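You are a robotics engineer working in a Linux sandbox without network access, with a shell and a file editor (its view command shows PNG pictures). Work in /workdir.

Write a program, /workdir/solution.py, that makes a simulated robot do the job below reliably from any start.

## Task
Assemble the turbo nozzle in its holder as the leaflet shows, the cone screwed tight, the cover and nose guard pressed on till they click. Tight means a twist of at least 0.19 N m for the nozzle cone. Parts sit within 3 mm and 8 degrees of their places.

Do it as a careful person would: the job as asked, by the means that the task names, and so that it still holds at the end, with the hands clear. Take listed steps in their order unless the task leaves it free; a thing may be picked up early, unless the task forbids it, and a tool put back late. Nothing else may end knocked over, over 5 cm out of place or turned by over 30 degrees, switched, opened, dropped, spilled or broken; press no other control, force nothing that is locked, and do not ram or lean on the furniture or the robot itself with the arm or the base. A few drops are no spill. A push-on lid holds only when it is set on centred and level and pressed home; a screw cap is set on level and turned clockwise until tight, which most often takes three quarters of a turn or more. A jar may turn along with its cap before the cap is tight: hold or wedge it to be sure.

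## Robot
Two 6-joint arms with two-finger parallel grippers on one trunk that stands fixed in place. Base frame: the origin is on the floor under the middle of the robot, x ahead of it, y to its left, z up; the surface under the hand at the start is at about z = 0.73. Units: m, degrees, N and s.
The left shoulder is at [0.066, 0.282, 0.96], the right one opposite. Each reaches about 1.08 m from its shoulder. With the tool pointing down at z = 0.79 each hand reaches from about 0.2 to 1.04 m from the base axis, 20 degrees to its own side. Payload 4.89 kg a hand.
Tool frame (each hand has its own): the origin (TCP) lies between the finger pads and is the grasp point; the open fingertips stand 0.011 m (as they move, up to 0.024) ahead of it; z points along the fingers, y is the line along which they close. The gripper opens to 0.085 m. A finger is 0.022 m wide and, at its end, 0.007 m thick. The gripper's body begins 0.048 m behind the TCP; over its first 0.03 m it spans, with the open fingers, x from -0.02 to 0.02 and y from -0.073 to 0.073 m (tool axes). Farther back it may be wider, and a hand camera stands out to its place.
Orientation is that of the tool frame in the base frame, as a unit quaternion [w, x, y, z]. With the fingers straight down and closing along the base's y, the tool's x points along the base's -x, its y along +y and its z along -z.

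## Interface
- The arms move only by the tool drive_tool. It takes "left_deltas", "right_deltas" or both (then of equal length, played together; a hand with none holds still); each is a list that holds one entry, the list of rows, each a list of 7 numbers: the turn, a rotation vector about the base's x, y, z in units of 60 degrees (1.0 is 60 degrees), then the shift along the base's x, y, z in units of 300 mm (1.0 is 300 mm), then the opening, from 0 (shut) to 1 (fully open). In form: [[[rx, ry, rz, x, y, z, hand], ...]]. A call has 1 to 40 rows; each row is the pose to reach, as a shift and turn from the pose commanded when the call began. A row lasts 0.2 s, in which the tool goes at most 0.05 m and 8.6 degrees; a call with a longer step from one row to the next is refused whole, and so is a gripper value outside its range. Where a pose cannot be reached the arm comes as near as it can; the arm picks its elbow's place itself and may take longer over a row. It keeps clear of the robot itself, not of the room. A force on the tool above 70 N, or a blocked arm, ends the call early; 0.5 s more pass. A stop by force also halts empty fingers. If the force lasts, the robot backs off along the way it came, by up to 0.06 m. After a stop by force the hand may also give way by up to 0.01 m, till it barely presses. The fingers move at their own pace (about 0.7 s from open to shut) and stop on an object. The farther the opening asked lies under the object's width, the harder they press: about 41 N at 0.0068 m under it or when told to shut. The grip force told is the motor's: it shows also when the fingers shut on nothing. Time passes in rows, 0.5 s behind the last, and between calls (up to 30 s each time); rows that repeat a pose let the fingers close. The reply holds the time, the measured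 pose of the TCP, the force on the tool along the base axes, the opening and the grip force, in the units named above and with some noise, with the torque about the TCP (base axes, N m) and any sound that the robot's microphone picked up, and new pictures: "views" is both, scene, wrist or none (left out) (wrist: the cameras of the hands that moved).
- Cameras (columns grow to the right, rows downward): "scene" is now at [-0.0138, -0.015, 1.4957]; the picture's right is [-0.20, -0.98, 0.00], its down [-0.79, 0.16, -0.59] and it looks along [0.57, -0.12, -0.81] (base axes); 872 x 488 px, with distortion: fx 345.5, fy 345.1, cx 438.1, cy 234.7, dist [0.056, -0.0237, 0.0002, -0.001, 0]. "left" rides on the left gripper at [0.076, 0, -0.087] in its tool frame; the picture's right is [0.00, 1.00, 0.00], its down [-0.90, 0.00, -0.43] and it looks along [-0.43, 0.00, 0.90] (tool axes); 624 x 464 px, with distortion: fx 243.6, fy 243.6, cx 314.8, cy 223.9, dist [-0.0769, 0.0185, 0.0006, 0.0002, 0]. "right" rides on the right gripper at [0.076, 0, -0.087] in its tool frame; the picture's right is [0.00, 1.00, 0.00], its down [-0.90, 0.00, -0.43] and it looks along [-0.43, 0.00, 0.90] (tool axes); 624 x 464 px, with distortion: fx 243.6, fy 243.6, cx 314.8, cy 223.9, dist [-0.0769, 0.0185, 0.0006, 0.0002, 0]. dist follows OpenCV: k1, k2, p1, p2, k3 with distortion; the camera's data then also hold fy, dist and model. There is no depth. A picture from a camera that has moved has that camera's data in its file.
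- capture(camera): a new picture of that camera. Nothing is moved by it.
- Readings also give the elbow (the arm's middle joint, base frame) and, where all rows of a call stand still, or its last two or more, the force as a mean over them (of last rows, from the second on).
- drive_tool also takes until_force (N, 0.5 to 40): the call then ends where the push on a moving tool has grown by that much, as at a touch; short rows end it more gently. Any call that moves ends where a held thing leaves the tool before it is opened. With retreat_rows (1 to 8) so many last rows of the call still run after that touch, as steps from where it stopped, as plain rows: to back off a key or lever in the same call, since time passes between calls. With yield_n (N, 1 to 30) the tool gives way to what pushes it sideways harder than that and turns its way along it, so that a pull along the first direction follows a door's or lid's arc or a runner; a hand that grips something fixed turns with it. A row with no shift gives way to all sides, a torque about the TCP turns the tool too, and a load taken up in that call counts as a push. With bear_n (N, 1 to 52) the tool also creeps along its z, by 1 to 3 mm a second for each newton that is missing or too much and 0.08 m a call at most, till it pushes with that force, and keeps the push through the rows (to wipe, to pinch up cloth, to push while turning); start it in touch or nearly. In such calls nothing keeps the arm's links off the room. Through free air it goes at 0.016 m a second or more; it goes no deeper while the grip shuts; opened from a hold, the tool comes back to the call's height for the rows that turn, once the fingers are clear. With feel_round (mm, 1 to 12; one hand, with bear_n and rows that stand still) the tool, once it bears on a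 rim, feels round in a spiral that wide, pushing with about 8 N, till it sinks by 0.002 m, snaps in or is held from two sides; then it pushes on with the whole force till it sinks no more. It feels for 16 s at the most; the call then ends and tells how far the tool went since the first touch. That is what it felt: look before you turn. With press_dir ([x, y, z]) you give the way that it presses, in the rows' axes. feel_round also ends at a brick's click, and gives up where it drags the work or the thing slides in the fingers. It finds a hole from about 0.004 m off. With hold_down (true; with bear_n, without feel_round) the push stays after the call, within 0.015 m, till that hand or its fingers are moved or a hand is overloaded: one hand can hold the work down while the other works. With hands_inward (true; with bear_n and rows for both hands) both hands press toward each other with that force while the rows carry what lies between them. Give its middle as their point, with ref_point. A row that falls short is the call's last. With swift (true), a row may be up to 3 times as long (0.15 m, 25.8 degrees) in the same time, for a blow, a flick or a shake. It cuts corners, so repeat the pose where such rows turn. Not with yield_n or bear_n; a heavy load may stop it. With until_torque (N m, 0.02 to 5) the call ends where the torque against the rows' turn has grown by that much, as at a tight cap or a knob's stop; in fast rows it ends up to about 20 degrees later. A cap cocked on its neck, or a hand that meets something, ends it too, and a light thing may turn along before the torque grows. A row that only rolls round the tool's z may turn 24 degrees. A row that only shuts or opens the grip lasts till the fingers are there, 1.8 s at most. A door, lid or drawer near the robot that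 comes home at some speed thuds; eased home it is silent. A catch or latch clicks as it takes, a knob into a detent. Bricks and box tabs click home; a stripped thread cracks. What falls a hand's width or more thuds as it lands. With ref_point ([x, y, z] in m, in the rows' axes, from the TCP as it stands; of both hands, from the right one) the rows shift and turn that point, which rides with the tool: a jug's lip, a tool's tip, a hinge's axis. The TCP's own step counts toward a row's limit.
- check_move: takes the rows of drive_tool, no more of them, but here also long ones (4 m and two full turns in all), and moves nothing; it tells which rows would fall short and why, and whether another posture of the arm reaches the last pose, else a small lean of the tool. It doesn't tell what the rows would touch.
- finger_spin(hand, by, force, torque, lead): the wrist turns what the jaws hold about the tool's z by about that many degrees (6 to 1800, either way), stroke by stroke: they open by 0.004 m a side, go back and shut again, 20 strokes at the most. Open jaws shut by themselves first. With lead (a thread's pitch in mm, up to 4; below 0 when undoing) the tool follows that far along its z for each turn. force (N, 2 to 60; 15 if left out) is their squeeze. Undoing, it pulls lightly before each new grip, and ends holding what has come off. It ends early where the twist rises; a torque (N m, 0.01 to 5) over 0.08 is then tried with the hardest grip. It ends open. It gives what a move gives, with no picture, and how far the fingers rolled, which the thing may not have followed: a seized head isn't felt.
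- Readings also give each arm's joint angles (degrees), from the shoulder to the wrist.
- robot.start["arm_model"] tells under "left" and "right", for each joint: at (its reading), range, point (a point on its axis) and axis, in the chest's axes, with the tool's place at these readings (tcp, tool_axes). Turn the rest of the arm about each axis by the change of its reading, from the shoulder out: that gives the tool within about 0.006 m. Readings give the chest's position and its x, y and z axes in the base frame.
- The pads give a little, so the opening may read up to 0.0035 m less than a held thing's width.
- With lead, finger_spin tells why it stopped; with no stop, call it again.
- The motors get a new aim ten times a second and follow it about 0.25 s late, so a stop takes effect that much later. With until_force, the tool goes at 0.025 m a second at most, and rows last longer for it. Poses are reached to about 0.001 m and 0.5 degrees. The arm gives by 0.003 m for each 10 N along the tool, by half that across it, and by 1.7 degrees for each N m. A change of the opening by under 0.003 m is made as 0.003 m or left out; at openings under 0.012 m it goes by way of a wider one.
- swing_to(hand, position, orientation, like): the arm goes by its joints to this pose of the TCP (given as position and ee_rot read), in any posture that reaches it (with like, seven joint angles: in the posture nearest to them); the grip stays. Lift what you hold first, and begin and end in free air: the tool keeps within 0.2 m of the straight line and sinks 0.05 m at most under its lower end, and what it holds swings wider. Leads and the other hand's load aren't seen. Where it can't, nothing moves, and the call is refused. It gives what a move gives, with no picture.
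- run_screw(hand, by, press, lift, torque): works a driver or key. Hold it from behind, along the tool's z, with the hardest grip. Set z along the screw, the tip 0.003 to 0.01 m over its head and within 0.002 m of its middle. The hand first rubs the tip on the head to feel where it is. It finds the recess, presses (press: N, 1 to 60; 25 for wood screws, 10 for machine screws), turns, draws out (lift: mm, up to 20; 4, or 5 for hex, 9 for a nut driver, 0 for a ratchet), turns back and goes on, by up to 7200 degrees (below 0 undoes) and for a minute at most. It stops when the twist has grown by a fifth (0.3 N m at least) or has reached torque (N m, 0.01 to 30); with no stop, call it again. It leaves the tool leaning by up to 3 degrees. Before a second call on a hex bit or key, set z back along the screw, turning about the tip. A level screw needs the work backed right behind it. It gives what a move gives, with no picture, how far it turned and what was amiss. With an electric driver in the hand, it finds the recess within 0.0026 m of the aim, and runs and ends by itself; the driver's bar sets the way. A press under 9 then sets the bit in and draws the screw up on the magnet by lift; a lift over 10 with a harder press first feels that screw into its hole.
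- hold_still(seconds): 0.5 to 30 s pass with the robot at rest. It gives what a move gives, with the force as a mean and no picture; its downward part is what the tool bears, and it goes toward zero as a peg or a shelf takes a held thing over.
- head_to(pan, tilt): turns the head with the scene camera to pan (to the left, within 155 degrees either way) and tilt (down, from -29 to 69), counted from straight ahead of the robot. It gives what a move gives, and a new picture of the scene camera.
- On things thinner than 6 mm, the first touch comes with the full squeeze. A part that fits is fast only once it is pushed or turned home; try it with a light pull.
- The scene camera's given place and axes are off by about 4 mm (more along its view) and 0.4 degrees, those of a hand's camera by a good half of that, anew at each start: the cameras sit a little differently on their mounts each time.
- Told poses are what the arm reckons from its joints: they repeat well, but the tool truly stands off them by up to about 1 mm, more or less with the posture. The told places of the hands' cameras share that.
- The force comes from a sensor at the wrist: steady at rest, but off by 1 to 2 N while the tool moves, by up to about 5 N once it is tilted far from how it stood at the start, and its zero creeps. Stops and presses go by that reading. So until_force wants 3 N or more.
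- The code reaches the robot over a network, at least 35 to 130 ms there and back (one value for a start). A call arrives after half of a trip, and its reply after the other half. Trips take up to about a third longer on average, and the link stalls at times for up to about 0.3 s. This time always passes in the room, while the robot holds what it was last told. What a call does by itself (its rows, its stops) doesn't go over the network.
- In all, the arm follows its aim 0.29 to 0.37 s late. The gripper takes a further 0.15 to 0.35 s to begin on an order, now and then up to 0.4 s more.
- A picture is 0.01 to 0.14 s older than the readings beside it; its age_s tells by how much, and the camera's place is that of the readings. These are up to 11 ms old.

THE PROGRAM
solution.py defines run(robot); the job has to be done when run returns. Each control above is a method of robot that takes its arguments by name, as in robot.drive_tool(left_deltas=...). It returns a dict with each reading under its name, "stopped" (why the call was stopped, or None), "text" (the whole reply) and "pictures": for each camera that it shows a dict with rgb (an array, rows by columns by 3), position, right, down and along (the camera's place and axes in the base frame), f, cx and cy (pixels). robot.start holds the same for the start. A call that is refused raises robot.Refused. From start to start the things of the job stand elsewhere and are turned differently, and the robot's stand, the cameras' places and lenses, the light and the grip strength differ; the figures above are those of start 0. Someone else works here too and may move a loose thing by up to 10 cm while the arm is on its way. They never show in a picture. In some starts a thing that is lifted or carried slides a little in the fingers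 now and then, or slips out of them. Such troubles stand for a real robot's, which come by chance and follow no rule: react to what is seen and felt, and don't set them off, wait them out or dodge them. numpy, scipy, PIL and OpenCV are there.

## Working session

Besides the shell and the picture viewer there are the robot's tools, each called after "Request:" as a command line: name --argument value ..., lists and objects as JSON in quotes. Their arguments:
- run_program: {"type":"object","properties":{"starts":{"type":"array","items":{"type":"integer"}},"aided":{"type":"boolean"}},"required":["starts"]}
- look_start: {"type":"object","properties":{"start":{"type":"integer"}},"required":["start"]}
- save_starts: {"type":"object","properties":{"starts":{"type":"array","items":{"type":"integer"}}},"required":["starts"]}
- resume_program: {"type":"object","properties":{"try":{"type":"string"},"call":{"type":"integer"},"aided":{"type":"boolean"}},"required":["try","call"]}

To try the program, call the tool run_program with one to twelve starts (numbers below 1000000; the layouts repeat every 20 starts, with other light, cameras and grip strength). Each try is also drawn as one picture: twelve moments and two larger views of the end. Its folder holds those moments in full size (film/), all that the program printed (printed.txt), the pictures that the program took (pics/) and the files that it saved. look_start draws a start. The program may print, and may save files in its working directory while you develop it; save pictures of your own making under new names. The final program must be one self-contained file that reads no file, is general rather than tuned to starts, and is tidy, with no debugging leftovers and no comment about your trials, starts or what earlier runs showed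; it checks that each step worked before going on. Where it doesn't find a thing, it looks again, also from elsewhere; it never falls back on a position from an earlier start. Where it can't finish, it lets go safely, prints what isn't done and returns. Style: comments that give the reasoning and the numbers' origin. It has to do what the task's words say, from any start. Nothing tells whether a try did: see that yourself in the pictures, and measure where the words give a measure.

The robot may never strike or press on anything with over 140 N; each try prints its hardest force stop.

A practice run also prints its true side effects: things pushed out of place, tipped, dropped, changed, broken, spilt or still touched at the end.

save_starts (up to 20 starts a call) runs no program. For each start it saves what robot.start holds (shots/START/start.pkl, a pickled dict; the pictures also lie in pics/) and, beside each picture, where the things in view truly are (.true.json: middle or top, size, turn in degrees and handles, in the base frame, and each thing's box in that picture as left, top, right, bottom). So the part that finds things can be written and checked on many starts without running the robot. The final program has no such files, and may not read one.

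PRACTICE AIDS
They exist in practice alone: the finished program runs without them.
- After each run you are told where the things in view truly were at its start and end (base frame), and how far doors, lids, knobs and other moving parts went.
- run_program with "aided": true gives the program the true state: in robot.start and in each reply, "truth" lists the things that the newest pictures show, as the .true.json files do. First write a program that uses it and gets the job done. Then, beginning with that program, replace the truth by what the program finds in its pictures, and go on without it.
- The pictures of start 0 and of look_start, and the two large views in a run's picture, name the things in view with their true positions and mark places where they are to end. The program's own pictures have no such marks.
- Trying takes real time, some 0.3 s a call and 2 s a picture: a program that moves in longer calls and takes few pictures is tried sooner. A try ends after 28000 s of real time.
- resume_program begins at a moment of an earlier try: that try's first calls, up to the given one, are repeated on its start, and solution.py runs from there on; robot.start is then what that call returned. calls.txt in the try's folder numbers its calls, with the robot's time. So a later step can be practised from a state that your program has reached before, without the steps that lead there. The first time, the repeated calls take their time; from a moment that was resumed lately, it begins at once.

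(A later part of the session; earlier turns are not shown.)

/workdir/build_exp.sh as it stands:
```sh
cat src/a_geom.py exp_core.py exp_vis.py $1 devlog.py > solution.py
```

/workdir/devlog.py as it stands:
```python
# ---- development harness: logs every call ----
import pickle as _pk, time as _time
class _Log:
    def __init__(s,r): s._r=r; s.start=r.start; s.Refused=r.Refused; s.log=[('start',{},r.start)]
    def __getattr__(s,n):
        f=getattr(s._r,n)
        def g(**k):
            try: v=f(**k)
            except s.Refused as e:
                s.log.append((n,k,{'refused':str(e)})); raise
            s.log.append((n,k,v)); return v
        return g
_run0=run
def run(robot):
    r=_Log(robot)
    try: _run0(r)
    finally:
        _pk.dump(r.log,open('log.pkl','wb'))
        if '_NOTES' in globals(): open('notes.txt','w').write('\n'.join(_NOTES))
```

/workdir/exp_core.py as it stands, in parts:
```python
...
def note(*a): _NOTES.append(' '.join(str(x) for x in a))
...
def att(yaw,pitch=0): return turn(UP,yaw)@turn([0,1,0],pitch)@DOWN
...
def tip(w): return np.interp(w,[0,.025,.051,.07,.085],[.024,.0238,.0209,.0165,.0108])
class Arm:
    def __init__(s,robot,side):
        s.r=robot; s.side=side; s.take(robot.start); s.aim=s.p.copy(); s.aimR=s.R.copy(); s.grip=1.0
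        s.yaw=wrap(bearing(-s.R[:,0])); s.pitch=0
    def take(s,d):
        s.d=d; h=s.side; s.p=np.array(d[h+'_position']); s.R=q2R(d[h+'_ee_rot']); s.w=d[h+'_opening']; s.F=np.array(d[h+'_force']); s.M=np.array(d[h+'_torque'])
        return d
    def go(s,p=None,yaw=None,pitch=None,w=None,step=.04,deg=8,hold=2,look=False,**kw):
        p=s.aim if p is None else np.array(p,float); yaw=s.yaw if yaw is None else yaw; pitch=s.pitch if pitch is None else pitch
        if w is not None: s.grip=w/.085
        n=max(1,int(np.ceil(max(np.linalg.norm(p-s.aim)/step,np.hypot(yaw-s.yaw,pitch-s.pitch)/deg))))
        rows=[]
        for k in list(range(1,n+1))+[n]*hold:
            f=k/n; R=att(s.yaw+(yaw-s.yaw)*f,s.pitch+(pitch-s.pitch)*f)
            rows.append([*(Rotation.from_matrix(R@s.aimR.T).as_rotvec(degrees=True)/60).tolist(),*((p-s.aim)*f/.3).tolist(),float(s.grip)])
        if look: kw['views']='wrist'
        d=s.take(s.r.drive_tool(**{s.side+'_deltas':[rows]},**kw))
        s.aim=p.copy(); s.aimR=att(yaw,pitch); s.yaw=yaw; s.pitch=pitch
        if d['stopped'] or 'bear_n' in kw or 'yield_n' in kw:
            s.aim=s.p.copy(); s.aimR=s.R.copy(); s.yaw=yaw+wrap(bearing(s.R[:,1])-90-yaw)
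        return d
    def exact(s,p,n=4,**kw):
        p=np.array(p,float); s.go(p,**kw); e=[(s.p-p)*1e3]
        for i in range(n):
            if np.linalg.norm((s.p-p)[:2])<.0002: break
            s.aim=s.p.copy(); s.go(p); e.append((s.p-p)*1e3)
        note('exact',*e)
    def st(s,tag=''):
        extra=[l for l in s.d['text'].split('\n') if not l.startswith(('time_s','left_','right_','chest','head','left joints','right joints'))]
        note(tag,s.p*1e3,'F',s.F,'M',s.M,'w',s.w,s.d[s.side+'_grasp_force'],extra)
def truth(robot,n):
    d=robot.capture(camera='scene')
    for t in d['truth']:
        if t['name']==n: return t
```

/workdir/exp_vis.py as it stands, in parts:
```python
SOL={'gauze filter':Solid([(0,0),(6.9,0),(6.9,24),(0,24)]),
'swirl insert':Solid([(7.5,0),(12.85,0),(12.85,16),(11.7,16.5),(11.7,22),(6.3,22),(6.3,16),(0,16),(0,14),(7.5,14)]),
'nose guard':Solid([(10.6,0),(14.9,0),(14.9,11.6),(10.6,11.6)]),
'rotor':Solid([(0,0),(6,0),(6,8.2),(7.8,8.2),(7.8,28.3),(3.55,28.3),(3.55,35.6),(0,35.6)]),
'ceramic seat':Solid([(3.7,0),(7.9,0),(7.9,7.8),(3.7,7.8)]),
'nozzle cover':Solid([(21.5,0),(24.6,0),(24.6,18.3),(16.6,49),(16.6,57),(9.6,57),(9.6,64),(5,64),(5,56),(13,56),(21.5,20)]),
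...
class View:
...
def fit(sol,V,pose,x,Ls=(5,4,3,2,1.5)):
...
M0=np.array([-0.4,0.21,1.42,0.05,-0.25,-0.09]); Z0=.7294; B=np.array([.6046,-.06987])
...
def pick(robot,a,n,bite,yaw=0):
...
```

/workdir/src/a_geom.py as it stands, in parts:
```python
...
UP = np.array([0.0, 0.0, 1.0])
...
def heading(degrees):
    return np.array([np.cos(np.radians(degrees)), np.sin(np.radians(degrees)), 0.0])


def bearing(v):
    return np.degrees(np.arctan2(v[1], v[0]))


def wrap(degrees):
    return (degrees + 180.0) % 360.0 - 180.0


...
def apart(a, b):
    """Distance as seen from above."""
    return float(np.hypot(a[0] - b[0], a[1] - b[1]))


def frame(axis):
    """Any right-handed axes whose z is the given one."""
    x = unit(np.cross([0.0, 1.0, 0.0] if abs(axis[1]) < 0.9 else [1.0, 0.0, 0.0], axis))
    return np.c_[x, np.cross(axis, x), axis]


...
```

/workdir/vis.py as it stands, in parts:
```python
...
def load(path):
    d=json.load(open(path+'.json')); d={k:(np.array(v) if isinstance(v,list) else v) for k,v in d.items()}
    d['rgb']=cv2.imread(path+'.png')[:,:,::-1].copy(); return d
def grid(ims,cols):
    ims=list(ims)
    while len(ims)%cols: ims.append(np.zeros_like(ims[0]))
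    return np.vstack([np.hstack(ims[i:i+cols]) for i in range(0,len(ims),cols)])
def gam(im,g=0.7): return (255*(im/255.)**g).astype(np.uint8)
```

```bash
cd /workdir && cat $(ls -d runs/* | tail -1)/notes.txt | cut -c1-260 | sed 's/  */ /g'
```

```text
gauze filter seen [412.96 -38.42] [414. -38. 742.]
at [413. -38.4 770.3] F [0.2 0.2 0.6] M [-0.01 0.03 0.01] w 0.0319 0.1 []
shut [413. -38.5 770.4] F [0.1 0.2 0.8] M [-0.02 0.03 0.02] w 0.014 27.8 []
lifted [412.4 -38.5 790.1] F [ 0.2 0.5 -0.3] M [-0.07 0.02 -0.01] w 0.014 27.2 []
off [ -0.04 0.08 -41. ] in hand [0.21 0.06]
over [604.2 -69.9 812.6] F [0.3 0.4 0.7] M [-0.05 0.03 -0.01] w 0.014 27.1 []
touch [604.8 -69.9 802.9] F [-0.6 0.4 0.8] M [-0.02 -0.02 0.02] w 0.014 27.2 ["stopped in row 13 (right hand): the force on the tool changed by as much as was asked; the commanded pose now lies on the row's line, as far along as the tool got"]
foot 32.500013981114684 [{'name': 'gauze filter', 'centre': [0.606, -0.07, 0.775], 'size': [0.014, 0.014, 0.025], 'yaw': -161.0, 'tilt': 0, 'foot_top_z': [0.763, 0.788]}]
open [604.9 -69.9 802.9] F [-0.2 0.2 0.4] M [-0.01 -0.03 0.02] w 0.0255 0.0 []
{'name': 'gauze filter', 'centre': [0.605, -0.07, 0.764], 'size': [0.014, 0.014, 0.025], 'yaw': -160.0, 'tilt': 0, 'foot_top_z': [0.752, 0.777]}
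swirl insert seen [ 382.39 -120.1 ] [ 383. -120. 741.]
at [ 382. -119.9 764.2] F [0.4 0.4 0.1] M [-0.06 0.04 -0.01] w 0.0437 0.0 []
shut [ 382. -119.9 764.2] F [0.4 0.6 0.2] M [-0.06 0.03 -0.01] w 0.026 39.1 []
lifted [ 382.8 -120.1 783.8] F [-0.1 0.2 -0.4] M [-0.05 -0.01 0. ] w 0.026 39.8 []
off [ 0.39 0.07 -34.8 ] in hand [0.19 0.06]
over [604.2 -69.9 815.2] F [0.1 0.4 0.2] M [-0.05 0.02 0. ] w 0.026 39.9 []
touch [604.6 -70. 801.7] F [-0.3 0. 0.9] M [-0.05 -0.03 0. ] w 0.026 40.0 ["stopped in row 17 (right hand): the force on the tool changed by as much as was asked; the commanded pose now lies on the row's line, as far along as the tool got"]
foot 37.500543358324535 [{'name': 'swirl insert', 'centre': [0.606, -0.07, 0.779], 'size': [0.026, 0.026, 0.023], 'yaw': 163.0, 'tilt': 0, 'foot_top_z': [0.768, 0.791]}]
open [604.6 -70. 801.8] F [-0.2 0.2 0.6] M [-0.04 -0.06 0.01] w 0.0375 0.0 []
{'name': 'swirl insert', 'centre': [0.605, -0.07, 0.775], 'size': [0.026, 0.026, 0.023], 'yaw': 163.0, 'tilt': 0, 'foot_top_z': [0.764, 0.787]}
rotor seen [671.13 41.42] [672. 41. 748.]
at [670.6 41.4 768.7] F [0.2 0. 0.6] M [-0.01 -0.01 0.02] w 0.0336 0.1 []
shut [670.6 41.4 768.8] F [0.2 0.4 0.7] M [-0.06 -0.03 0.01] w 0.016 29.4 []
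lifted [670.6 41.6 788.9] F [-0.2 0.3 -0.1] M [-0.06 -0.06 -0.02] w 0.016 29.4 []
off [ 0.53 -0.08 -39.4 ] in hand [0.27 0.23]
over [603.7 -69.7 829.7] F [0.1 0. 0.2] M [-0.01 -0.01 -0.01] w 0.016 29.6 []
touch [603.7 -69.6 819.6] F [-0.2 0.1 1.1] M [-0.03 -0.05 0.01] w 0.016 29.3 ["stopped in row 14 (right hand): the force on the tool changed by as much as was asked; the commanded pose now lies on the row's line, as far along as the tool got"]
foot 50.80019267080649 [{'name': 'rotor', 'centre': [0.605, -0.07, 0.799], 'size': [0.016, 0.016, 0.037], 'yaw': -49.0, 'tilt': 0, 'foot_top_z': [0.781, 0.818]}]
open [603.7 -69.6 819.6] F [0.1 0.2 0.5] M [-0.04 0. 0. ] w 0.0277 0.0 []
{'name': 'rotor', 'centre': [0.605, -0.07, 0.799], 'size': [0.016, 0.016, 0.037], 'yaw': -49.0, 'tilt': 0, 'foot_top_z': [0.781, 0.818]}
ceramic seat seen [ 729.87 -208.98] [ 731. -209. 734.]
at [ 729.9 -209. 754.3] F [0.3 0.4 0.4] M [-0.06 0.03 0. ] w 0.0336 0.0 []
shut [ 729.9 -209. 754.3] F [0.2 0.4 0.4] M [-0.06 0.02 0.01] w 0.016 31.7 []
lifted [ 729.9 -208.9 774.6] F [ 0.1 0.6 -0.2] M [-0.09 0. -0.03] w 0.016 31.4 []
off [ -0.03 0.05 -24.9 ] in hand [-0.36 0.75]
over [604.7 -70.1 846.6] F [0.2 0.7 0.2] M [-0.11 0.01 -0.01] w 0.016 31.2 []
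touch [604.8 -70. 835.3] F [0. 0.4 0.8] M [-0.06 -0.04 0.02] w 0.016 31.0 ["stopped in row 15 (right hand): the force on the tool changed by as much as was asked; the commanded pose now lies on the row's line, as far along as the tool got"]
foot 81.00006277267246 [{'name': 'ceramic seat', 'centre': [0.605, -0.07, 0.815], 'size': [0.016, 0.016, 0.009], 'yaw': 115.0, 'tilt': 0, 'foot_top_z': [0.811, 0.82]}]
open [604.8 -70. 835.3] F [0. 0.5 0.2] M [-0.08 -0.04 0. ] w 0.028 0.1 []
{'name': 'ceramic seat', 'centre': [0.605, -0.07, 0.815], 'size': [0.016, 0.016, 0.009], 'yaw': 115.0, 'tilt': 0, 'foot_top_z': [0.811, 0.82]}
```

```bash
cd /workdir && cat >> exp_vis.py <<'EOF'
def lie(p):
    a=heading(p[3])*np.sin(np.radians(102))+UP*np.cos(np.radians(102)); return frame(a),np.array(p[:3])*1e-3-a*.033
def flip(robot,a,n,spot,gz,p1=-40):
    sol=SOL[n]; dia=2*sol.radius
    while 1:
        t=truth(robot,n); c=np.array(t['centre']); yaw=wrap(t['yaw']+180)
        a.go([*a.aim[:2],max(a.aim[2],.89)]); a.go([*c[:2],.89],yaw,0,.08)
        d=a.go(np.array([*c[:2],.81])+heading(yaw)*.03,look=True,hold=3)
        u=[t for t in d['truth'] if t['name']==n]
        if u and apart(u[0]['centre'],c)<.002: break
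    x=fit(sol,[View(d,a.side,M0)],lambda x:lie([x[0],x[1],c[2]*1e3-.8,x[2]]),[*c[:2]*1e3,t['yaw']]); note(n,x)
    R,o=lie([x[0],x[1],c[2]*1e3-.8,x[2]]); g=o+R[:,2]*gz; yaw=wrap(x[2]+180)
    zt=att(yaw,p1)[:,2]; p=g-zt*(tip(dia)-.011)
    a.go(p+[0,0,.05],yaw,p1,dia+.02); a.go(p,step=.02,look=True); a.st('at')
    a.go(w=dia-.009,hold=0); a.st('shut')
    a.go(p+[0,0,.09],step=.02,look=True); a.st('up')
    p2=p1+102; zt=att(0,p2)[:,2]; q=np.array([*spot,Z0+gz])-zt*(tip(dia)-.011)
    a.go(q+[0,0,.09],0,p2); a.go(q+[0,0,.006],look=True,step=.02); a.st('over')
    a.go(q-[0,0,.008],step=.001,until_force=3,hold=0,look=True); a.st('touch'); note(q,[t for t in a.d['truth'] if t['name']==n])
    a.go(w=dia+.025,hold=0); a.go(a.aim-zt*.06+[0,0,.03],look=True);note([t for t in a.d['truth'] if t['name']==n])
    a.go([*spot,.89],0,0)
EOF
cat > e4.py <<'EOF'
def run(robot):
    a=Arm(robot,'right'); a.grip=a.w/.085
    n='nozzle cone'
    flip(robot,a,n,(.44,-.2),.015)
    off=pick(robot,a,n,.052)
    p=np.r_[B-[.0003,0],Z0+.089+.005]-off
    a.go([*a.aim[:2],p[2]+.01]);a.go([*p[:2],p[2]+.01]); a.go(p,step=.02,look=True); a.st('over')
    a.go(p-[0,0,.075],step=.002,until_force=3,look=True,hold=0); a.st('touch'); foot=a.p[2]+off[2]-Z0
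    note('foot',foot*1e3,[t for t in a.d['truth'] if t['name']==n])
EOF
sh build_exp.sh e4.py
```

```text
(no output)
```

Request:
resume_program --try "007_start0" --call 53 --aided true

```text
start 0: the program ran to its end; ended at 153 s after 26 calls; force stops 0; side effects: none; picture: runs/008_start0/film.png
truly, at the start (base frame, m): gauze filter middle [0.414, -0.038, 0.742], turned -161.0 degrees; swirl insert middle [0.383, -0.12, 0.741], turned 163.0 degrees; rotor middle [0.672, 0.041, 0.748], turned -49.0 degrees; ceramic seat middle [0.731, -0.209, 0.734], turned 115.0 degrees; nozzle cone middle [0.526, -0.151, 0.749], turned -177.0 degrees; nozzle cover middle [0.634, -0.228, 0.752], turned 144.0 degrees; nose guard middle [0.403, 0.029, 0.736], turned -118.0 degrees; leaflet middle [0.879, 0.42, 0.863], turned -90.0 degrees; yellow tray middle [0.605, 0.26, 0.741], turned -90.0 degrees; nozzle inlet body middle [0.605, -0.07, 0.751], turned -90.0 degrees; light switch rocker middle [0.984, 0.2, 1.193], turned to 7.0 degrees (shut -7.0, open 7.0); new piston middle [0.545, 0.535, 0.752], turned -90.0 degrees; rusty piston middle [0.705, 0.605, 0.752], turned -90.0 degrees; leaflet middle [0.873, -0.112, 0.863], turned -89.0 degrees
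truly, at the end (base frame, m): swirl insert middle [0.605, -0.07, 0.775], turned 163.0 degrees; rotor middle [0.605, -0.07, 0.799], turned -49.0 degrees; ceramic seat middle [0.605, -0.07, 0.815], turned 115.0 degrees; nozzle cone middle [0.514, -0.106, 0.749], turned -173.0 degrees; nozzle cover middle [0.634, -0.228, 0.752], turned 144.0 degrees; nose guard middle [0.403, 0.029, 0.736], turned -118.0 degrees; nozzle inlet body middle [0.605, -0.07, 0.751], turned -90.0 degrees; leaflet middle [0.873, -0.112, 0.863], turned -89.0 degrees; leaflet middle [0.879, 0.42, 0.863], turned -90.0 degrees; yellow tray middle [0.605, 0.26, 0.741], turned -90.0 degrees; light switch rocker middle [0.984, 0.2, 1.193], turned to 7.0 degrees (shut -7.0, open 7.0); new piston middle [0.545, 0.535, 0.752], turned -90.0 degrees; rusty piston middle [0.705, 0.605, 0.752], turned -90.0 degrees
truly, parts that move: light switch rocker turns from -7 (shut) to 7 (open) degrees: 7 at the start, 7 to 7 on the way, 7 at the end
```

```bash
cd /workdir && cat $(ls -d runs/* | tail -1)/notes.txt | cut -c1-260 | sed 's/  */ /g'
```

```text
nozzle cone [ 525.37 -150.7 -176.73]
at [ 535.8 -149.9 759.7] F [-0.9 1.8 0.3] M [-0.2 -0.1 -0.15] w 0.0624 0.2 []
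shut [ 535.8 -149.9 759.8] F [-1. 1.7 0.2] M [-0.2 -0.11 -0.14] w 0.042 40.2 []
up [ 536.2 -149.8 850.7] F [-0.9 1.6 -0.2] M [-0.19 -0.16 -0.15] w 0.0328 0.0 ['stopped in row 7 (right hand): the held thing left the tool; the commanded pose is now the measured one']
over [ 449.8 -199.7 755.5] F [-0.1 0. 0.3] M [ 0.02 -0.08 -0.08] w 0.0328 0.0 []
touch [ 449.9 -199.8 750.2] F [-0.2 -0.5 1. ] M [ 0.06 -0.03 -0.11] w 0.0328 0.1 ["stopped in row 9 (right hand): the force on the tool changed by as much as was asked; the commanded pose now lies on the row's line, as far along as the tool got"]
[ 0.45 -0.2 0.75] [{'name': 'nozzle cone', 'centre': [0.508, -0.102, 0.749], 'size': [0.042, 0.042, 0.067], 'yaw': -161.0, 'tilt': 102, 'foot_top_z': [0.717, 0.782]}]
[{'name': 'nozzle cone', 'centre': [0.508, -0.102, 0.749], 'size': [0.042, 0.042, 0.067], 'yaw': -161.0, 'tilt': 102, 'foot_top_z': [0.717, 0.782]}]
nozzle cone seen [ 509.42 -101.5 ] [ 508. -102. 749.]
at [ 510.2 -101.4 772.6] F [-0.2 1.6 21.7] M [-0.83 -0.03 0.05] w 0.0636 15.8 []
shut [ 511.2 -101.9 775.9] F [ 0.9 -0.9 27.9] M [-1.15 -0.16 0.02] w 0.0524 37.9 []
lifted [ 509.7 -102.1 788.8] F [ 0.4 -2.1 9.9] M [-0.56 -0.05 -0.02] w 0.0372 19.5 []
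off [ -1.78 -1.49 -46.44] in hand [0.17 0.55]
over [606.1 -68.4 869.7] F [0.3 0.5 0.5] M [-0.07 0.03 -0.01] w 0.0347 0.1 []
touch [606.4 -68.5 795. ] F [0.2 0.6 0.4] M [-0.09 0.02 0. ] w 0.0347 0.0 []
foot 19.160395926887563 [{'name': 'nozzle cone', 'centre': [0.514, -0.106, 0.749], 'size': [0.042, 0.042, 0.067], 'yaw': -173.0, 'tilt': 102, 'foot_top_z': [0.714, 0.785]}]
```

```bash
cd /workdir && python3 -c "
from vis import *
L=pickle.load(open('runs/008_start0/log.pkl','rb'))
P=[d['pictures']['right']['rgb'][::-1,::-1,::-1] for n,k,d in L if 'right' in d.get('pictures',{})]
cv2.imwrite('v/a.png',grid([gam(p) for p in P[1:4]],3))
for n,k,d in L:
    if d['stopped'] and 'left the' in d['stopped']: print(d['text'][-700:]); print(list(d))
"
```

```text
, 106.3, 89.9, -2.7]
left_elbow: [0.2219, 0.4209, 1.3529]
right_position: [0.5362, -0.1498, 0.8507]
right_ee_rot: [0.344, -0.025, 0.939, 0.009]
right_force: [-0.9, 1.6, -0.2]
right_mean force: [-1.27, 1.69, -0.79]
right_torque: [-0.19, -0.16, -0.15]
right_opening: 0.0328
right_grasp_force: 0.0
right_joint angles: [20.4, 25.8, 0.0, 135.0, 199.7, 101.2, 13.4]
right_elbow: [0.2309, -0.349, 1.3431]
right joints allow a turn about the tool's z of: [160.0, -180.0]
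chest position: [-0.0, -0.0001, 0.9599]
chest axes: [[1.0, 0.0, 0.0], [0.0, 1.0, 0.0], [0.0, 0.0, 1.0]]
head pan, tilt: [-11.7, 54.1]
stopped in row 7 (right hand): the held thing left the tool; the commanded pose is now the measured one
['stopped', 'text', 'time_s', 'left_position', 'left_ee_rot', 'left_force', 'left_mean force', 'left_torque', 'left_opening', 'left_grasp_force', 'left_joint angles', 'left_elbow', 'right_position', 'right_ee_rot', 'right_force', 'right_mean force', 'right_torque', 'right_opening', 'right_grasp_force', 'right_joint angles', 'right_elbow', "right joints allow a turn about the tool's z of", 'chest position', 'chest axes', 'head pan, tilt', 'stopped in row 7 (right hand)', 'truth', 'pictures']
eft_joint angles: [-2.7, 22.4, 0.0, 83.9, 106.2, 89.9, -2.7]
left_elbow: [0.2221, 0.42, 1.3531]
right_position: [0.5087, -0.102, 0.8545]
right_ee_rot: [0.001, -0.001, 1.0, 0.002]
right_force: [-0.2, 0.3, 0.3]
right_torque: [-0.04, -0.04, 0.0]
right_opening: 0.0316
right_grasp_force: 0.0
right_joint angles: [21.2, 19.7, 0.0, 112.6, 132.5, 89.8, 21.1]
right_elbow: [0.1908, -0.362, 1.36]
right joints allow a turn about the tool's z of: [150.0, -190.0]
chest position: [-0.0001, -0.0001, 0.9599]
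chest axes: [[1.0, 0.0, 0.0001], [0.0, 1.0, 0.0], [-0.0001, 0.0, 1.0]]
head pan, tilt: [-11.7, 54.1]
stopped in row 3 (right hand): the held thing left the tool; the commanded pose is now the measured one
['stopped', 'text', 'time_s', 'left_position', 'left_ee_rot', 'left_force', 'left_torque', 'left_opening', 'left_grasp_force', 'left_joint angles', 'left_elbow', 'right_position', 'right_ee_rot', 'right_force', 'right_torque', 'right_opening', 'right_grasp_force', 'right_joint angles', 'right_elbow', "right joints allow a turn about the tool's z of", 'chest position', 'chest axes', 'head pan, tilt', 'stopped in row 3 (right hand)', 'truth', 'pictures']
```

View /workdir/v/a.png

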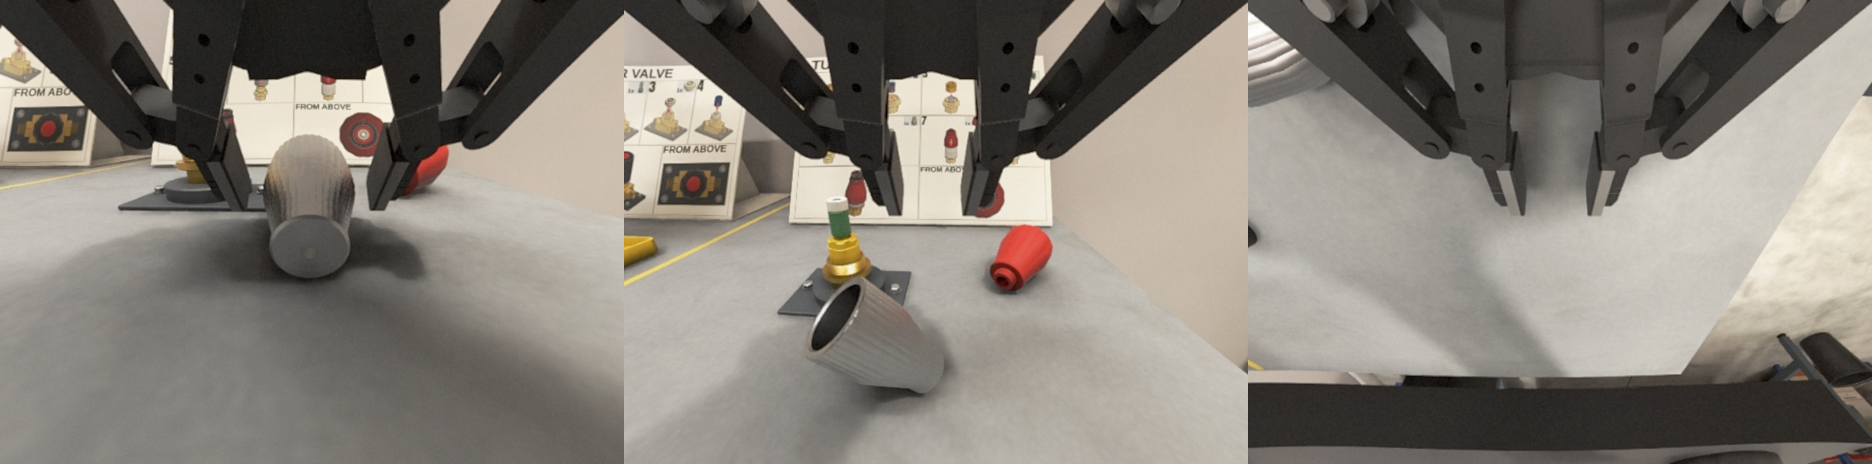

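```bash
cd /workdir && python3 - <<'EOF'
s=open('exp_core.py').read()
s=s.replace("        return d\n    def exact","        if d['stopped'] and 'left the tool' in d['stopped']: s.st('DROP'); raise Drop()\n        return d\n    def exact").replace("class Arm:","class Drop(Exception): pass\nclass Arm:")
open('exp_core.py','w').write(s)
EOF
cat > e4.py <<'EOF'
def run(robot):
    a=Arm(robot,'right'); a.grip=a.w/.085
    n='nozzle cone'
    for i in range(3):
        try:
            flip(robot,a,n,(.44,-.2),.015); break
        except Drop: robot.hold_still(seconds=3); a.go(a.aim+[0,0,.03],0,0)
    off=pick(robot,a,n,.052)
    p=np.r_[B-[.0003,0],Z0+.089+.005]-off
    a.go([*a.aim[:2],p[2]+.01]);a.go([*p[:2],p[2]+.01]); a.go(p,step=.02,look=True); a.st('over')
    a.go(p-[0,0,.075],step=.002,until_force=3,look=True,hold=0); a.st('touch'); foot=a.p[2]+off[2]-Z0
    note('foot',foot*1e3,[t for t in a.d['truth'] if t['name']==n])
EOF
sh build_exp.sh e4.py
```

```text
(no output)
```

Request:
resume_program --try "007_start0" --call 53 --aided true

```text
start 0: the program ran to its end; ended at 151 s after 26 calls; force stops 0; side effects: tn cone is still touched; picture: runs/009_start0/film.png
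truly, at the start (base frame, m): gauze filter middle [0.414, -0.038, 0.742], turned -161.0 degrees; swirl insert middle [0.383, -0.12, 0.741], turned 163.0 degrees; rotor middle [0.672, 0.041, 0.748], turned -49.0 degrees; ceramic seat middle [0.731, -0.209, 0.734], turned 115.0 degrees; nozzle cone middle [0.526, -0.151, 0.749], turned -177.0 degrees; nozzle cover middle [0.634, -0.228, 0.752], turned 144.0 degrees; nose guard middle [0.403, 0.029, 0.736], turned -118.0 degrees; leaflet middle [0.879, 0.42, 0.863], turned -90.0 degrees; yellow tray middle [0.605, 0.26, 0.741], turned -90.0 degrees; nozzle inlet body middle [0.605, -0.07, 0.751], turned -90.0 degrees; light switch rocker middle [0.984, 0.2, 1.193], turned to 7.0 degrees (shut -7.0, open 7.0); new piston middle [0.545, 0.535, 0.752], turned -90.0 degrees; rusty piston middle [0.705, 0.605, 0.752], turned -90.0 degrees; leaflet middle [0.873, -0.112, 0.863], turned -89.0 degrees
truly, at the end (base frame, m): swirl insert middle [0.605, -0.07, 0.776], turned 163.0 degrees; rotor middle [0.605, -0.07, 0.799], turned -49.0 degrees; nozzle cone middle [0.605, -0.07, 0.799], turned 0.0 degrees; nozzle cover middle [0.634, -0.228, 0.752], turned 144.0 degrees; nose guard middle [0.403, 0.029, 0.736], turned -118.0 degrees; nozzle inlet body middle [0.605, -0.07, 0.752], turned -90.0 degrees; leaflet middle [0.873, -0.112, 0.863], turned -89.0 degrees; leaflet middle [0.879, 0.42, 0.863], turned -90.0 degrees; yellow tray middle [0.605, 0.26, 0.741], turned -90.0 degrees; light switch rocker middle [0.984, 0.2, 1.193], turned to 7.0 degrees (shut -7.0, open 7.0); new piston middle [0.545, 0.535, 0.752], turned -90.0 degrees; rusty piston middle [0.705, 0.605, 0.752], turned -90.0 degrees
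truly, parts that move: light switch rocker turns from -7 (shut) to 7 (open) degrees: 7 at the start, 7 to 7 on the way, 7 at the end
```

```bash
cd /workdir && cat $(ls -d runs/* | tail -1)/notes.txt | cut -c1-230 | sed 's/  */ /g'
```

```text
nozzle cone [ 525.28 -150.73 -176.63]
at [ 535.3 -150.5 759.9] F [-1. 1.7 0.5] M [-0.19 -0.1 -0.14] w 0.0616 0.2 []
shut [ 535.3 -150.3 760.1] F [-1. 2.6 0.7] M [-0.21 -0.14 -0.17] w 0.042 35.2 []
up [ 535.4 -150.1 850.4] F [-0.9 1.4 -2.2] M [-0.14 -0.14 -0.14] w 0.042 35.2 []
over [ 449.6 -199.5 755.4] F [ 0. -0.6 -1.5] M [ 0.07 -0.17 -0.15] w 0.0417 35.2 []
touch [ 449.5 -199.5 753.2] F [ 0.1 -0.4 0.3] M [ 0.05 0. -0.14] w 0.0417 34.8 ["stopped in row 6 (right hand): the force on the tool changed by as much as was asked; the commanded pose now lies on the row's line, as far alon
[ 0.45 -0.2 0.75] [{'name': 'nozzle cone', 'centre': [0.438, -0.2, 0.766], 'size': [0.042, 0.042, 0.067], 'yaw': 0.0, 'tilt': 6, 'foot_top_z': [0.73, 0.801]}]
[{'name': 'nozzle cone', 'centre': [0.44, -0.2, 0.764], 'size': [0.042, 0.042, 0.067], 'yaw': 0.0, 'tilt': 0, 'foot_top_z': [0.73, 0.797]}]
nozzle cone seen [ 439.46 -199.29] [ 440. -200. 764.]
at [ 439.1 -200. 765.3] F [-0.2 0.6 0.4] M [-0.08 -0.06 0. ] w 0.0605 0.0 []
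shut [ 439.2 -199.9 765.4] F [-0.4 0.2 1.2] M [-0.05 0.01 0. ] w 0.042 40.2 []
lifted [ 439.1 -199.9 784.9] F [ 0.1 0.5 -2.5] M [-0.08 0.01 -0.01] w 0.042 40.2 []
off [ 0.26 -0. -36. ] in hand [0.16 0.24]
over [604.3 -70.1 859.5] F [-0.1 0.4 -1.9] M [-0.07 -0.04 0. ] w 0.042 40.7 []
touch [604.2 -70.4 800.1] F [-0.1 0.7 -2.4] M [-0.04 -0.06 0.02] w 0.042 40.3 ["stopped in row 32 (right hand): the force on the tool changed by as much as was asked; the commanded pose now lies on the row's line, as far along a
foot 34.69999509008892 [{'name': 'nozzle cone', 'centre': [0.605, -0.07, 0.799], 'size': [0.042, 0.042, 0.067], 'yaw': 0.0, 'tilt': 0, 'foot_top_z': [0.765, 0.832]}]
```

```bash
cd /workdir && cat > e5.py <<'EOF'
def run(robot):
    a=Arm(robot,'right'); a.grip=.034/.085
    n='nozzle cone'
    def tr(): 
        d=robot.capture(camera='right'); note([(t['name'],t['centre'],t['yaw'],t['tilt']) for t in d['truth'] if t['name'] in(n,'nozzle inlet body')])
    for stroke in range(5):
        a.go(w=.055,hold=0); a.go(yaw=120,deg=22); a.go(w=.034,hold=0); a.st('grip')
        for i in range(4):
            a.go(yaw=a.yaw-60,deg=8,bear_n=4,until_torque=.3,hold=0); a.st('turn %.0f'%a.yaw)
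            if a.d['stopped']: tr(); return
        tr()
EOF
sh build_exp.sh e5.py
```

```text
(no output)
```

Request:
resume_program --try "009_start0" --call 79 --aided true

```text
start 0: the program ran to its end; ended at 235 s after 40 calls; force stops 0; side effects: tn cone is still touched; picture: runs/010_start0/film.png
truly, at the start (base frame, m): gauze filter middle [0.414, -0.038, 0.742], turned -161.0 degrees; swirl insert middle [0.383, -0.12, 0.741], turned 163.0 degrees; rotor middle [0.672, 0.041, 0.748], turned -49.0 degrees; ceramic seat middle [0.731, -0.209, 0.734], turned 115.0 degrees; nozzle cone middle [0.526, -0.151, 0.749], turned -177.0 degrees; nozzle cover middle [0.634, -0.228, 0.752], turned 144.0 degrees; nose guard middle [0.403, 0.029, 0.736], turned -118.0 degrees; leaflet middle [0.879, 0.42, 0.863], turned -90.0 degrees; yellow tray middle [0.605, 0.26, 0.741], turned -90.0 degrees; nozzle inlet body middle [0.605, -0.07, 0.751], turned -90.0 degrees; light switch rocker middle [0.984, 0.2, 1.193], turned to 7.0 degrees (shut -7.0, open 7.0); new piston middle [0.545, 0.535, 0.752], turned -90.0 degrees; rusty piston middle [0.705, 0.605, 0.752], turned -90.0 degrees; leaflet middle [0.873, -0.112, 0.863], turned -89.0 degrees
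truly, at the end (base frame, m): swirl insert middle [0.605, -0.07, 0.776], turned 160.0 degrees; rotor middle [0.605, -0.07, 0.8], turned -52.0 degrees; nozzle cone middle [0.605, -0.07, 0.794], turned -120.0 degrees; nozzle cover middle [0.634, -0.228, 0.752], turned 144.0 degrees; nose guard middle [0.403, 0.029, 0.736], turned -118.0 degrees; nozzle inlet body middle [0.605, -0.07, 0.752], turned -93.0 degrees; leaflet middle [0.873, -0.112, 0.863], turned -89.0 degrees; leaflet middle [0.879, 0.42, 0.863], turned -90.0 degrees; yellow tray middle [0.605, 0.26, 0.741], turned -90.0 degrees; light switch rocker middle [0.984, 0.2, 1.193], turned to 7.0 degrees (shut -7.0, open 7.0); new piston middle [0.545, 0.535, 0.752], turned -90.0 degrees; rusty piston middle [0.705, 0.605, 0.752], turned -90.0 degrees
truly, parts that move: light switch rocker turns from -7 (shut) to 7 (open) degrees: 7 at the start, 7 to 7 on the way, 7 at the end
```

```bash
cd /workdir && tail -3 runs/009_start0/calls.txt; cat $(ls -d runs/* | tail -1)/notes.txt | cut -c1-330 | sed 's/  */ /g'
```

```text
77 142.1 s drive_tool
78 143.5 s drive_tool
79 150.6 s drive_tool
grip [604.5 -70. 797.8] F [0. 0.5 0.2] M [-0.08 -0.02 0. ] w 0.042 40.0 []
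turn 60 [604.8 -69.9 797.6] F [2.8 0.4 2.2] M [-0.12 -0.05 0.04] w 0.042 39.8 []
turn 0 [605.1 -70.2 797.3] F [ 2.4 -0.3 4.4] M [-0.09 -0.1 0.03] w 0.042 39.8 []
turn -60 [604.6 -70.6 797.4] F [ 2.1 -0.1 4.9] M [-0.14 0.01 0.04] w 0.042 40.9 []
turn -120 [604.2 -70.6 797.1] F [0.2 0.5 3.3] M [-0.1 0.02 0.05] w 0.042 39.7 []
[('nozzle cone', [0.605, -0.07, 0.798], 120.0, 0), ('nozzle inlet body', [0.605, -0.07, 0.751], -91.0, 0)]
grip [604.6 -70.7 796.1] F [2.7 0.4 0.4] M [-0.08 -0.08 0.01] w 0.042 40.2 []
turn 60 [604.5 -70.6 795.8] F [-0.5 0. 5.5] M [-0.12 0.02 0.04] w 0.042 40.6 []
turn -0 [604.3 -70.3 795.5] F [-0.5 0.1 5.2] M [-0.11 -0.06 0.04] w 0.042 39.9 []
turn -60 [604.6 -69.7 795. ] F [ 0.1 -0.1 5.5] M [-0.11 0.05 0.04] w 0.042 40.2 []
turn -120 [605. -69.7 794.7] F [2.2 1.6 4.7] M [ 0.02 -0.06 0.06] w 0.042 40.5 []
[('nozzle cone', [0.605, -0.07, 0.797], -120.0, 0), ('nozzle inlet body', [0.605, -0.07, 0.752], -92.0, 0)]
grip [604.6 -70.2 793.2] F [-0.3 0.6 0.1] M [-0.09 -0.04 0. ] w 0.042 40.2 []
turn 60 [604.7 -70.1 793. ] F [-1. 0.1 5. ] M [-0.07 0.04 0.03] w 0.042 39.9 []
turn 0 [604.8 -70.1 792.7] F [0. 0.7 2.7] M [-0.09 0.05 0.03] w 0.042 40.7 []
turn -60 [604.8 -69.9 792.5] F [-0.7 0.4 5.4] M [-0.08 0.05 0.02] w 0.042 39.8 []
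turn -120 [604.5 -69.8 792.3] F [-0.2 0.4 3.1] M [0.01 0.16 0.02] w 0.042 40.1 []
[('nozzle cone', [0.605, -0.07, 0.796], 0.0, 0), ('nozzle inlet body', [0.605, -0.07, 0.752], -93.0, 0)]
grip [604.6 -69.8 791.5] F [0.2 0.5 0.5] M [-0.06 0. 0.01] w 0.042 40.6 []
turn 60 [604.8 -69.8 791.3] F [ 1.5 -0.1 4.5] M [-0.11 -0.01 0.03] w 0.042 40.3 []
turn 0 [604.8 -70. 791.1] F [2.8 0.1 2.6] M [-0.09 0.05 0.05] w 0.042 40.4 []
turn -60 [604.7 -70.2 790.8] F [ 1.7 -0.4 5.2] M [-0.08 -0.02 0.04] w 0.042 40.2 []
turn -120 [604.6 -70.3 790.4] F [0. 0.1 3. ] M [-0.07 -0.01 0.03] w 0.042 40.4 []
[('nozzle cone', [0.605, -0.07, 0.795], 120.0, 0), ('nozzle inlet body', [0.605, -0.07, 0.751], -93.0, 0)]
grip [604.7 -69.9 789.5] F [2.8 0.5 0.7] M [-0.12 -0.07 0.02] w 0.042 40.7 []
turn 60 [604.6 -69.9 789.2] F [0. 0. 4.9] M [-0.09 0.05 0.04] w 0.042 40.6 []
turn 0 [604.4 -69.7 789. ] F [ 0.1 -0.1 3.1] M [-0.05 -0.01 0.03] w 0.042 39.9 []
turn -60 [604.7 -69.6 788.6] F [0.6 3.3 2.7] M [ 0.09 -0.1 0.03] w 0.042 40.5 []
turn -120 [604.9 -69.8 788.4] F [2.9 0.5 2.6] M [-0.13 -0.02 0.04] w 0.042 40.1 []
[('nozzle cone', [0.605, -0.07, 0.794], -120.0, 0), ('nozzle inlet body', [0.605, -0.07, 0.752], -93.0, 0)]
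```

```bash
cd /workdir && tail -1 runs/010_start0/calls.txt; cat > e5.py <<'EOF'
def run(robot):
    a=Arm(robot,'right'); a.grip=.034/.085
    n='nozzle cone'
    def tr(): 
        d=robot.capture(camera='right'); note([(t['name'],t['centre'],t['yaw'],t['tilt']) for t in d['truth'] if t['name'] in(n,'nozzle inlet body')])
    for stroke in range(5):
        a.go(w=.055,hold=0); a.go(yaw=120,deg=22); a.go(w=.034,hold=0); a.st('grip')
        a.go(yaw=a.yaw-120,deg=6,bear_n=4,until_torque=.2,hold=0); a.st('turn %.0f'%a.yaw)
        if a.d['stopped']: break
        a.go(yaw=a.yaw-120,deg=6,bear_n=4,until_torque=.2,hold=0); a.st('turn %.0f'%a.yaw)
        if a.d['stopped']: break
    tr()
    for i in range(12):
        a.go(yaw=a.yaw-2,deg=2,hold=2); a.st('more %.1f'%(bearing(a.R[:,1])-90))
        if a.M[2]>.36: break
    tr()
    a.go(w=.06,hold=0); a.st('open'); a.go(a.aim+[0,0,.08],look=True)
EOF
sh build_exp.sh e5.py
```

```text
119 235.4 s capture
```

Request:
resume_program --try "010_start0" --call 119 --aided true

```text
start 0: the program ran to its end; ended at 264 s after 15 calls; force stops 0; side effects: none; picture: runs/011_start0/film.png
truly, at the start (base frame, m): gauze filter middle [0.414, -0.038, 0.742], turned -161.0 degrees; swirl insert middle [0.383, -0.12, 0.741], turned 163.0 degrees; rotor middle [0.672, 0.041, 0.748], turned -49.0 degrees; ceramic seat middle [0.731, -0.209, 0.734], turned 115.0 degrees; nozzle cone middle [0.526, -0.151, 0.749], turned -177.0 degrees; nozzle cover middle [0.634, -0.228, 0.752], turned 144.0 degrees; nose guard middle [0.403, 0.029, 0.736], turned -118.0 degrees; leaflet middle [0.879, 0.42, 0.863], turned -90.0 degrees; yellow tray middle [0.605, 0.26, 0.741], turned -90.0 degrees; nozzle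 inlet body middle [0.605, -0.07, 0.751], turned -90.0 degrees; light switch rocker middle [0.984, 0.2, 1.193], turned to 7.0 degrees (shut -7.0, open 7.0); new piston middle [0.545, 0.535, 0.752], turned -90.0 degrees; rusty piston middle [0.705, 0.605, 0.752], turned -90.0 degrees; leaflet middle [0.873, -0.112, 0.863], turned -89.0 degrees
truly, at the end (base frame, m): swirl insert middle [0.605, -0.07, 0.775], turned 160.0 degrees; rotor middle [0.605, -0.07, 0.799], turned -52.0 degrees; nozzle cone middle [0.605, -0.07, 0.793], turned -3.0 degrees; nozzle cover middle [0.634, -0.228, 0.752], turned 144.0 degrees; nose guard middle [0.403, 0.029, 0.736], turned -118.0 degrees; nozzle inlet body middle [0.605, -0.07, 0.751], turned -93.0 degrees; leaflet middle [0.873, -0.112, 0.863], turned -89.0 degrees; leaflet middle [0.879, 0.42, 0.863], turned -90.0 degrees; yellow tray middle [0.605, 0.26, 0.741], turned -90.0 degrees; light switch rocker middle [0.984, 0.2, 1.193], turned to 7.0 degrees (shut -7.0, open 7.0); new piston middle [0.545, 0.535, 0.752], turned -90.0 degrees; rusty piston middle [0.705, 0.605, 0.752], turned -90.0 degrees
truly, parts that move: light switch rocker turns from -7 (shut) to 7 (open) degrees: 7 at the start, 7 to 7 on the way, 7 at the end
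```

```bash
cd /workdir && R=$(ls -d runs/* | tail -1); tail -1 $R/calls.txt; cat $R/notes.txt | cut -c1-330 | sed 's/  */ /g'
```

```text
134 264.1 s drive_tool
grip [604.7 -70.2 787.2] F [0.3 1. 1. ] M [-0.11 -0.02 0.01] w 0.042 39.9 []
turn -0 [604.6 -70.1 786.8] F [-1.2 0.7 2.6] M [-0.1 -0.04 0.04] w 0.042 40.1 []
turn -113 [604.6 -70. 786.4] F [0.7 1. 0.6] M [-0.14 0. -0.05] w 0.042 40.1 ['stopped in row 20 (right hand): the torque grew by the amount asked; the commanded pose is now the measured one']
[('nozzle cone', [0.605, -0.07, 0.793], 8.0, 0), ('nozzle inlet body', [0.605, -0.07, 0.751], -87.0, 0)]
more -114.1 [604.5 -70.3 786.4] F [0. 0.4 0.3] M [-0.11 0.01 0. ] w 0.042 40.0 []
more -116.1 [604.6 -70.3 786.4] F [0. 0.5 0. ] M [-0.06 0. 0.03] w 0.042 40.0 []
more -118.0 [604.6 -70.1 786.4] F [0.1 0.6 0.5] M [-0.05 0.04 0.03] w 0.042 40.0 []
more -119.3 [604.7 -70.1 786.4] F [-0.1 0.4 0.1] M [-0.07 -0.01 0.34] w 0.042 40.1 []
more -121.3 [604.6 -70.1 786.4] F [0.1 0.6 0.5] M [-0.05 0.18 0.34] w 0.042 40.4 []
more -123.3 [604.6 -70.1 786.4] F [0.4 0.1 0.5] M [-0.06 0.06 0.42] w 0.042 40.2 []
[('nozzle cone', [0.605, -0.07, 0.793], -3.0, 0), ('nozzle inlet body', [0.605, -0.07, 0.752], -93.0, 0)]
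open [604.6 -70.1 786.4] F [-0.1 0.3 0.2] M [-0.06 -0.02 -0.01] w 0.0605 0.1 []
```

```bash
cd /workdir && cat > e6.py <<'EOF'
def run(robot):
    a=Arm(robot,'right'); a.grip=a.w/.085
    a.go(a.aim+[0,0,.04],yaw=0)
    n='nozzle cover'
    for i in range(3):
        try:
            flip(robot,a,n,(.44,-.2),.011); break
        except Drop: robot.hold_still(seconds=3); a.go(a.aim+[0,0,.03],0,0)
    for n,bite,top,depth in(('nozzle cover',.054,.096,.065),('nose guard',.009,.106,.02)):
        off=pick(robot,a,n,bite)
        p=np.r_[B-[.0002,0],Z0+top+.005]-off
        a.go([*a.aim[:2],p[2]+.01]);a.go([*p[:2],p[2]+.01]); a.go(p,step=.02,look=True); a.st('over')
        a.go(p-[0,0,depth],step=.002,until_force=3,look=True,hold=0); a.st('touch'); foot=a.p[2]+off[2]-Z0
        note('foot',foot*1e3,[t for t in a.d['truth'] if t['name']==n])
        for i in range(14):
            a.go(a.aim-[0,0,.001],hold=2); a.st('press')
            if a.F[2]>40 or 'click' in a.d['text']: break
        note('foot',(a.p[2]+off[2]-Z0)*1e3)
        a.go(w=2*SOL[n].radius+.015,hold=0); a.st('open'); a.go(a.aim+[0,0,.06],look=True);  note([t for t in a.d['truth'] if t['name']==n])
EOF
sed -i 's/\.89\b/.91/g' exp_vis.py; sh build_exp.sh e6.py
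```

```text
(no output)
```

Request:
resume_program --try "011_start0" --call 134 --aided true

```text
start 0: the program ran to its end; ended at 390 s after 71 calls; force stops 0; side effects: tn cover on the floor; picture: runs/012_start0/film.png
truly, at the start (base frame, m): gauze filter middle [0.414, -0.038, 0.742], turned -161.0 degrees; swirl insert middle [0.383, -0.12, 0.741], turned 163.0 degrees; rotor middle [0.672, 0.041, 0.748], turned -49.0 degrees; ceramic seat middle [0.731, -0.209, 0.734], turned 115.0 degrees; nozzle cone middle [0.526, -0.151, 0.749], turned -177.0 degrees; nozzle cover middle [0.634, -0.228, 0.752], turned 144.0 degrees; nose guard middle [0.403, 0.029, 0.736], turned -118.0 degrees; leaflet middle [0.879, 0.42, 0.863], turned -90.0 degrees; yellow tray middle [0.605, 0.26, 0.741], turned -90.0 degrees; nozzle inlet body middle [0.605, -0.07, 0.751], turned -90.0 degrees; light switch rocker middle [0.984, 0.2, 1.193], turned to 7.0 degrees (shut -7.0, open 7.0); new piston middle [0.545, 0.535, 0.752], turned -90.0 degrees; rusty piston middle [0.705, 0.605, 0.752], turned -90.0 degrees; leaflet middle [0.873, -0.112, 0.863], turned -89.0 degrees
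truly, at the end (base frame, m): nozzle cone middle [0.605, -0.07, 0.793], turned -2.0 degrees; nose guard middle [0.606, -0.07, 0.833], turned -116.0 degrees; nozzle inlet body middle [0.605, -0.07, 0.751], turned -92.0 degrees; leaflet middle [0.879, 0.42, 0.863], turned -90.0 degrees; leaflet middle [0.873, -0.112, 0.863], turned -89.0 degrees; yellow tray middle [0.605, 0.26, 0.741], turned -90.0 degrees; light switch rocker middle [0.984, 0.2, 1.193], turned to 7.0 degrees (shut -7.0, open 7.0); new piston middle [0.545, 0.535, 0.752], turned -90.0 degrees; rusty piston middle [0.705, 0.605, 0.752], turned -90.0 degrees
truly, parts that move: light switch rocker turns from -7 (shut) to 7 (open) degrees: 7 at the start, 7 to 7 on the way, 7 at the end
```

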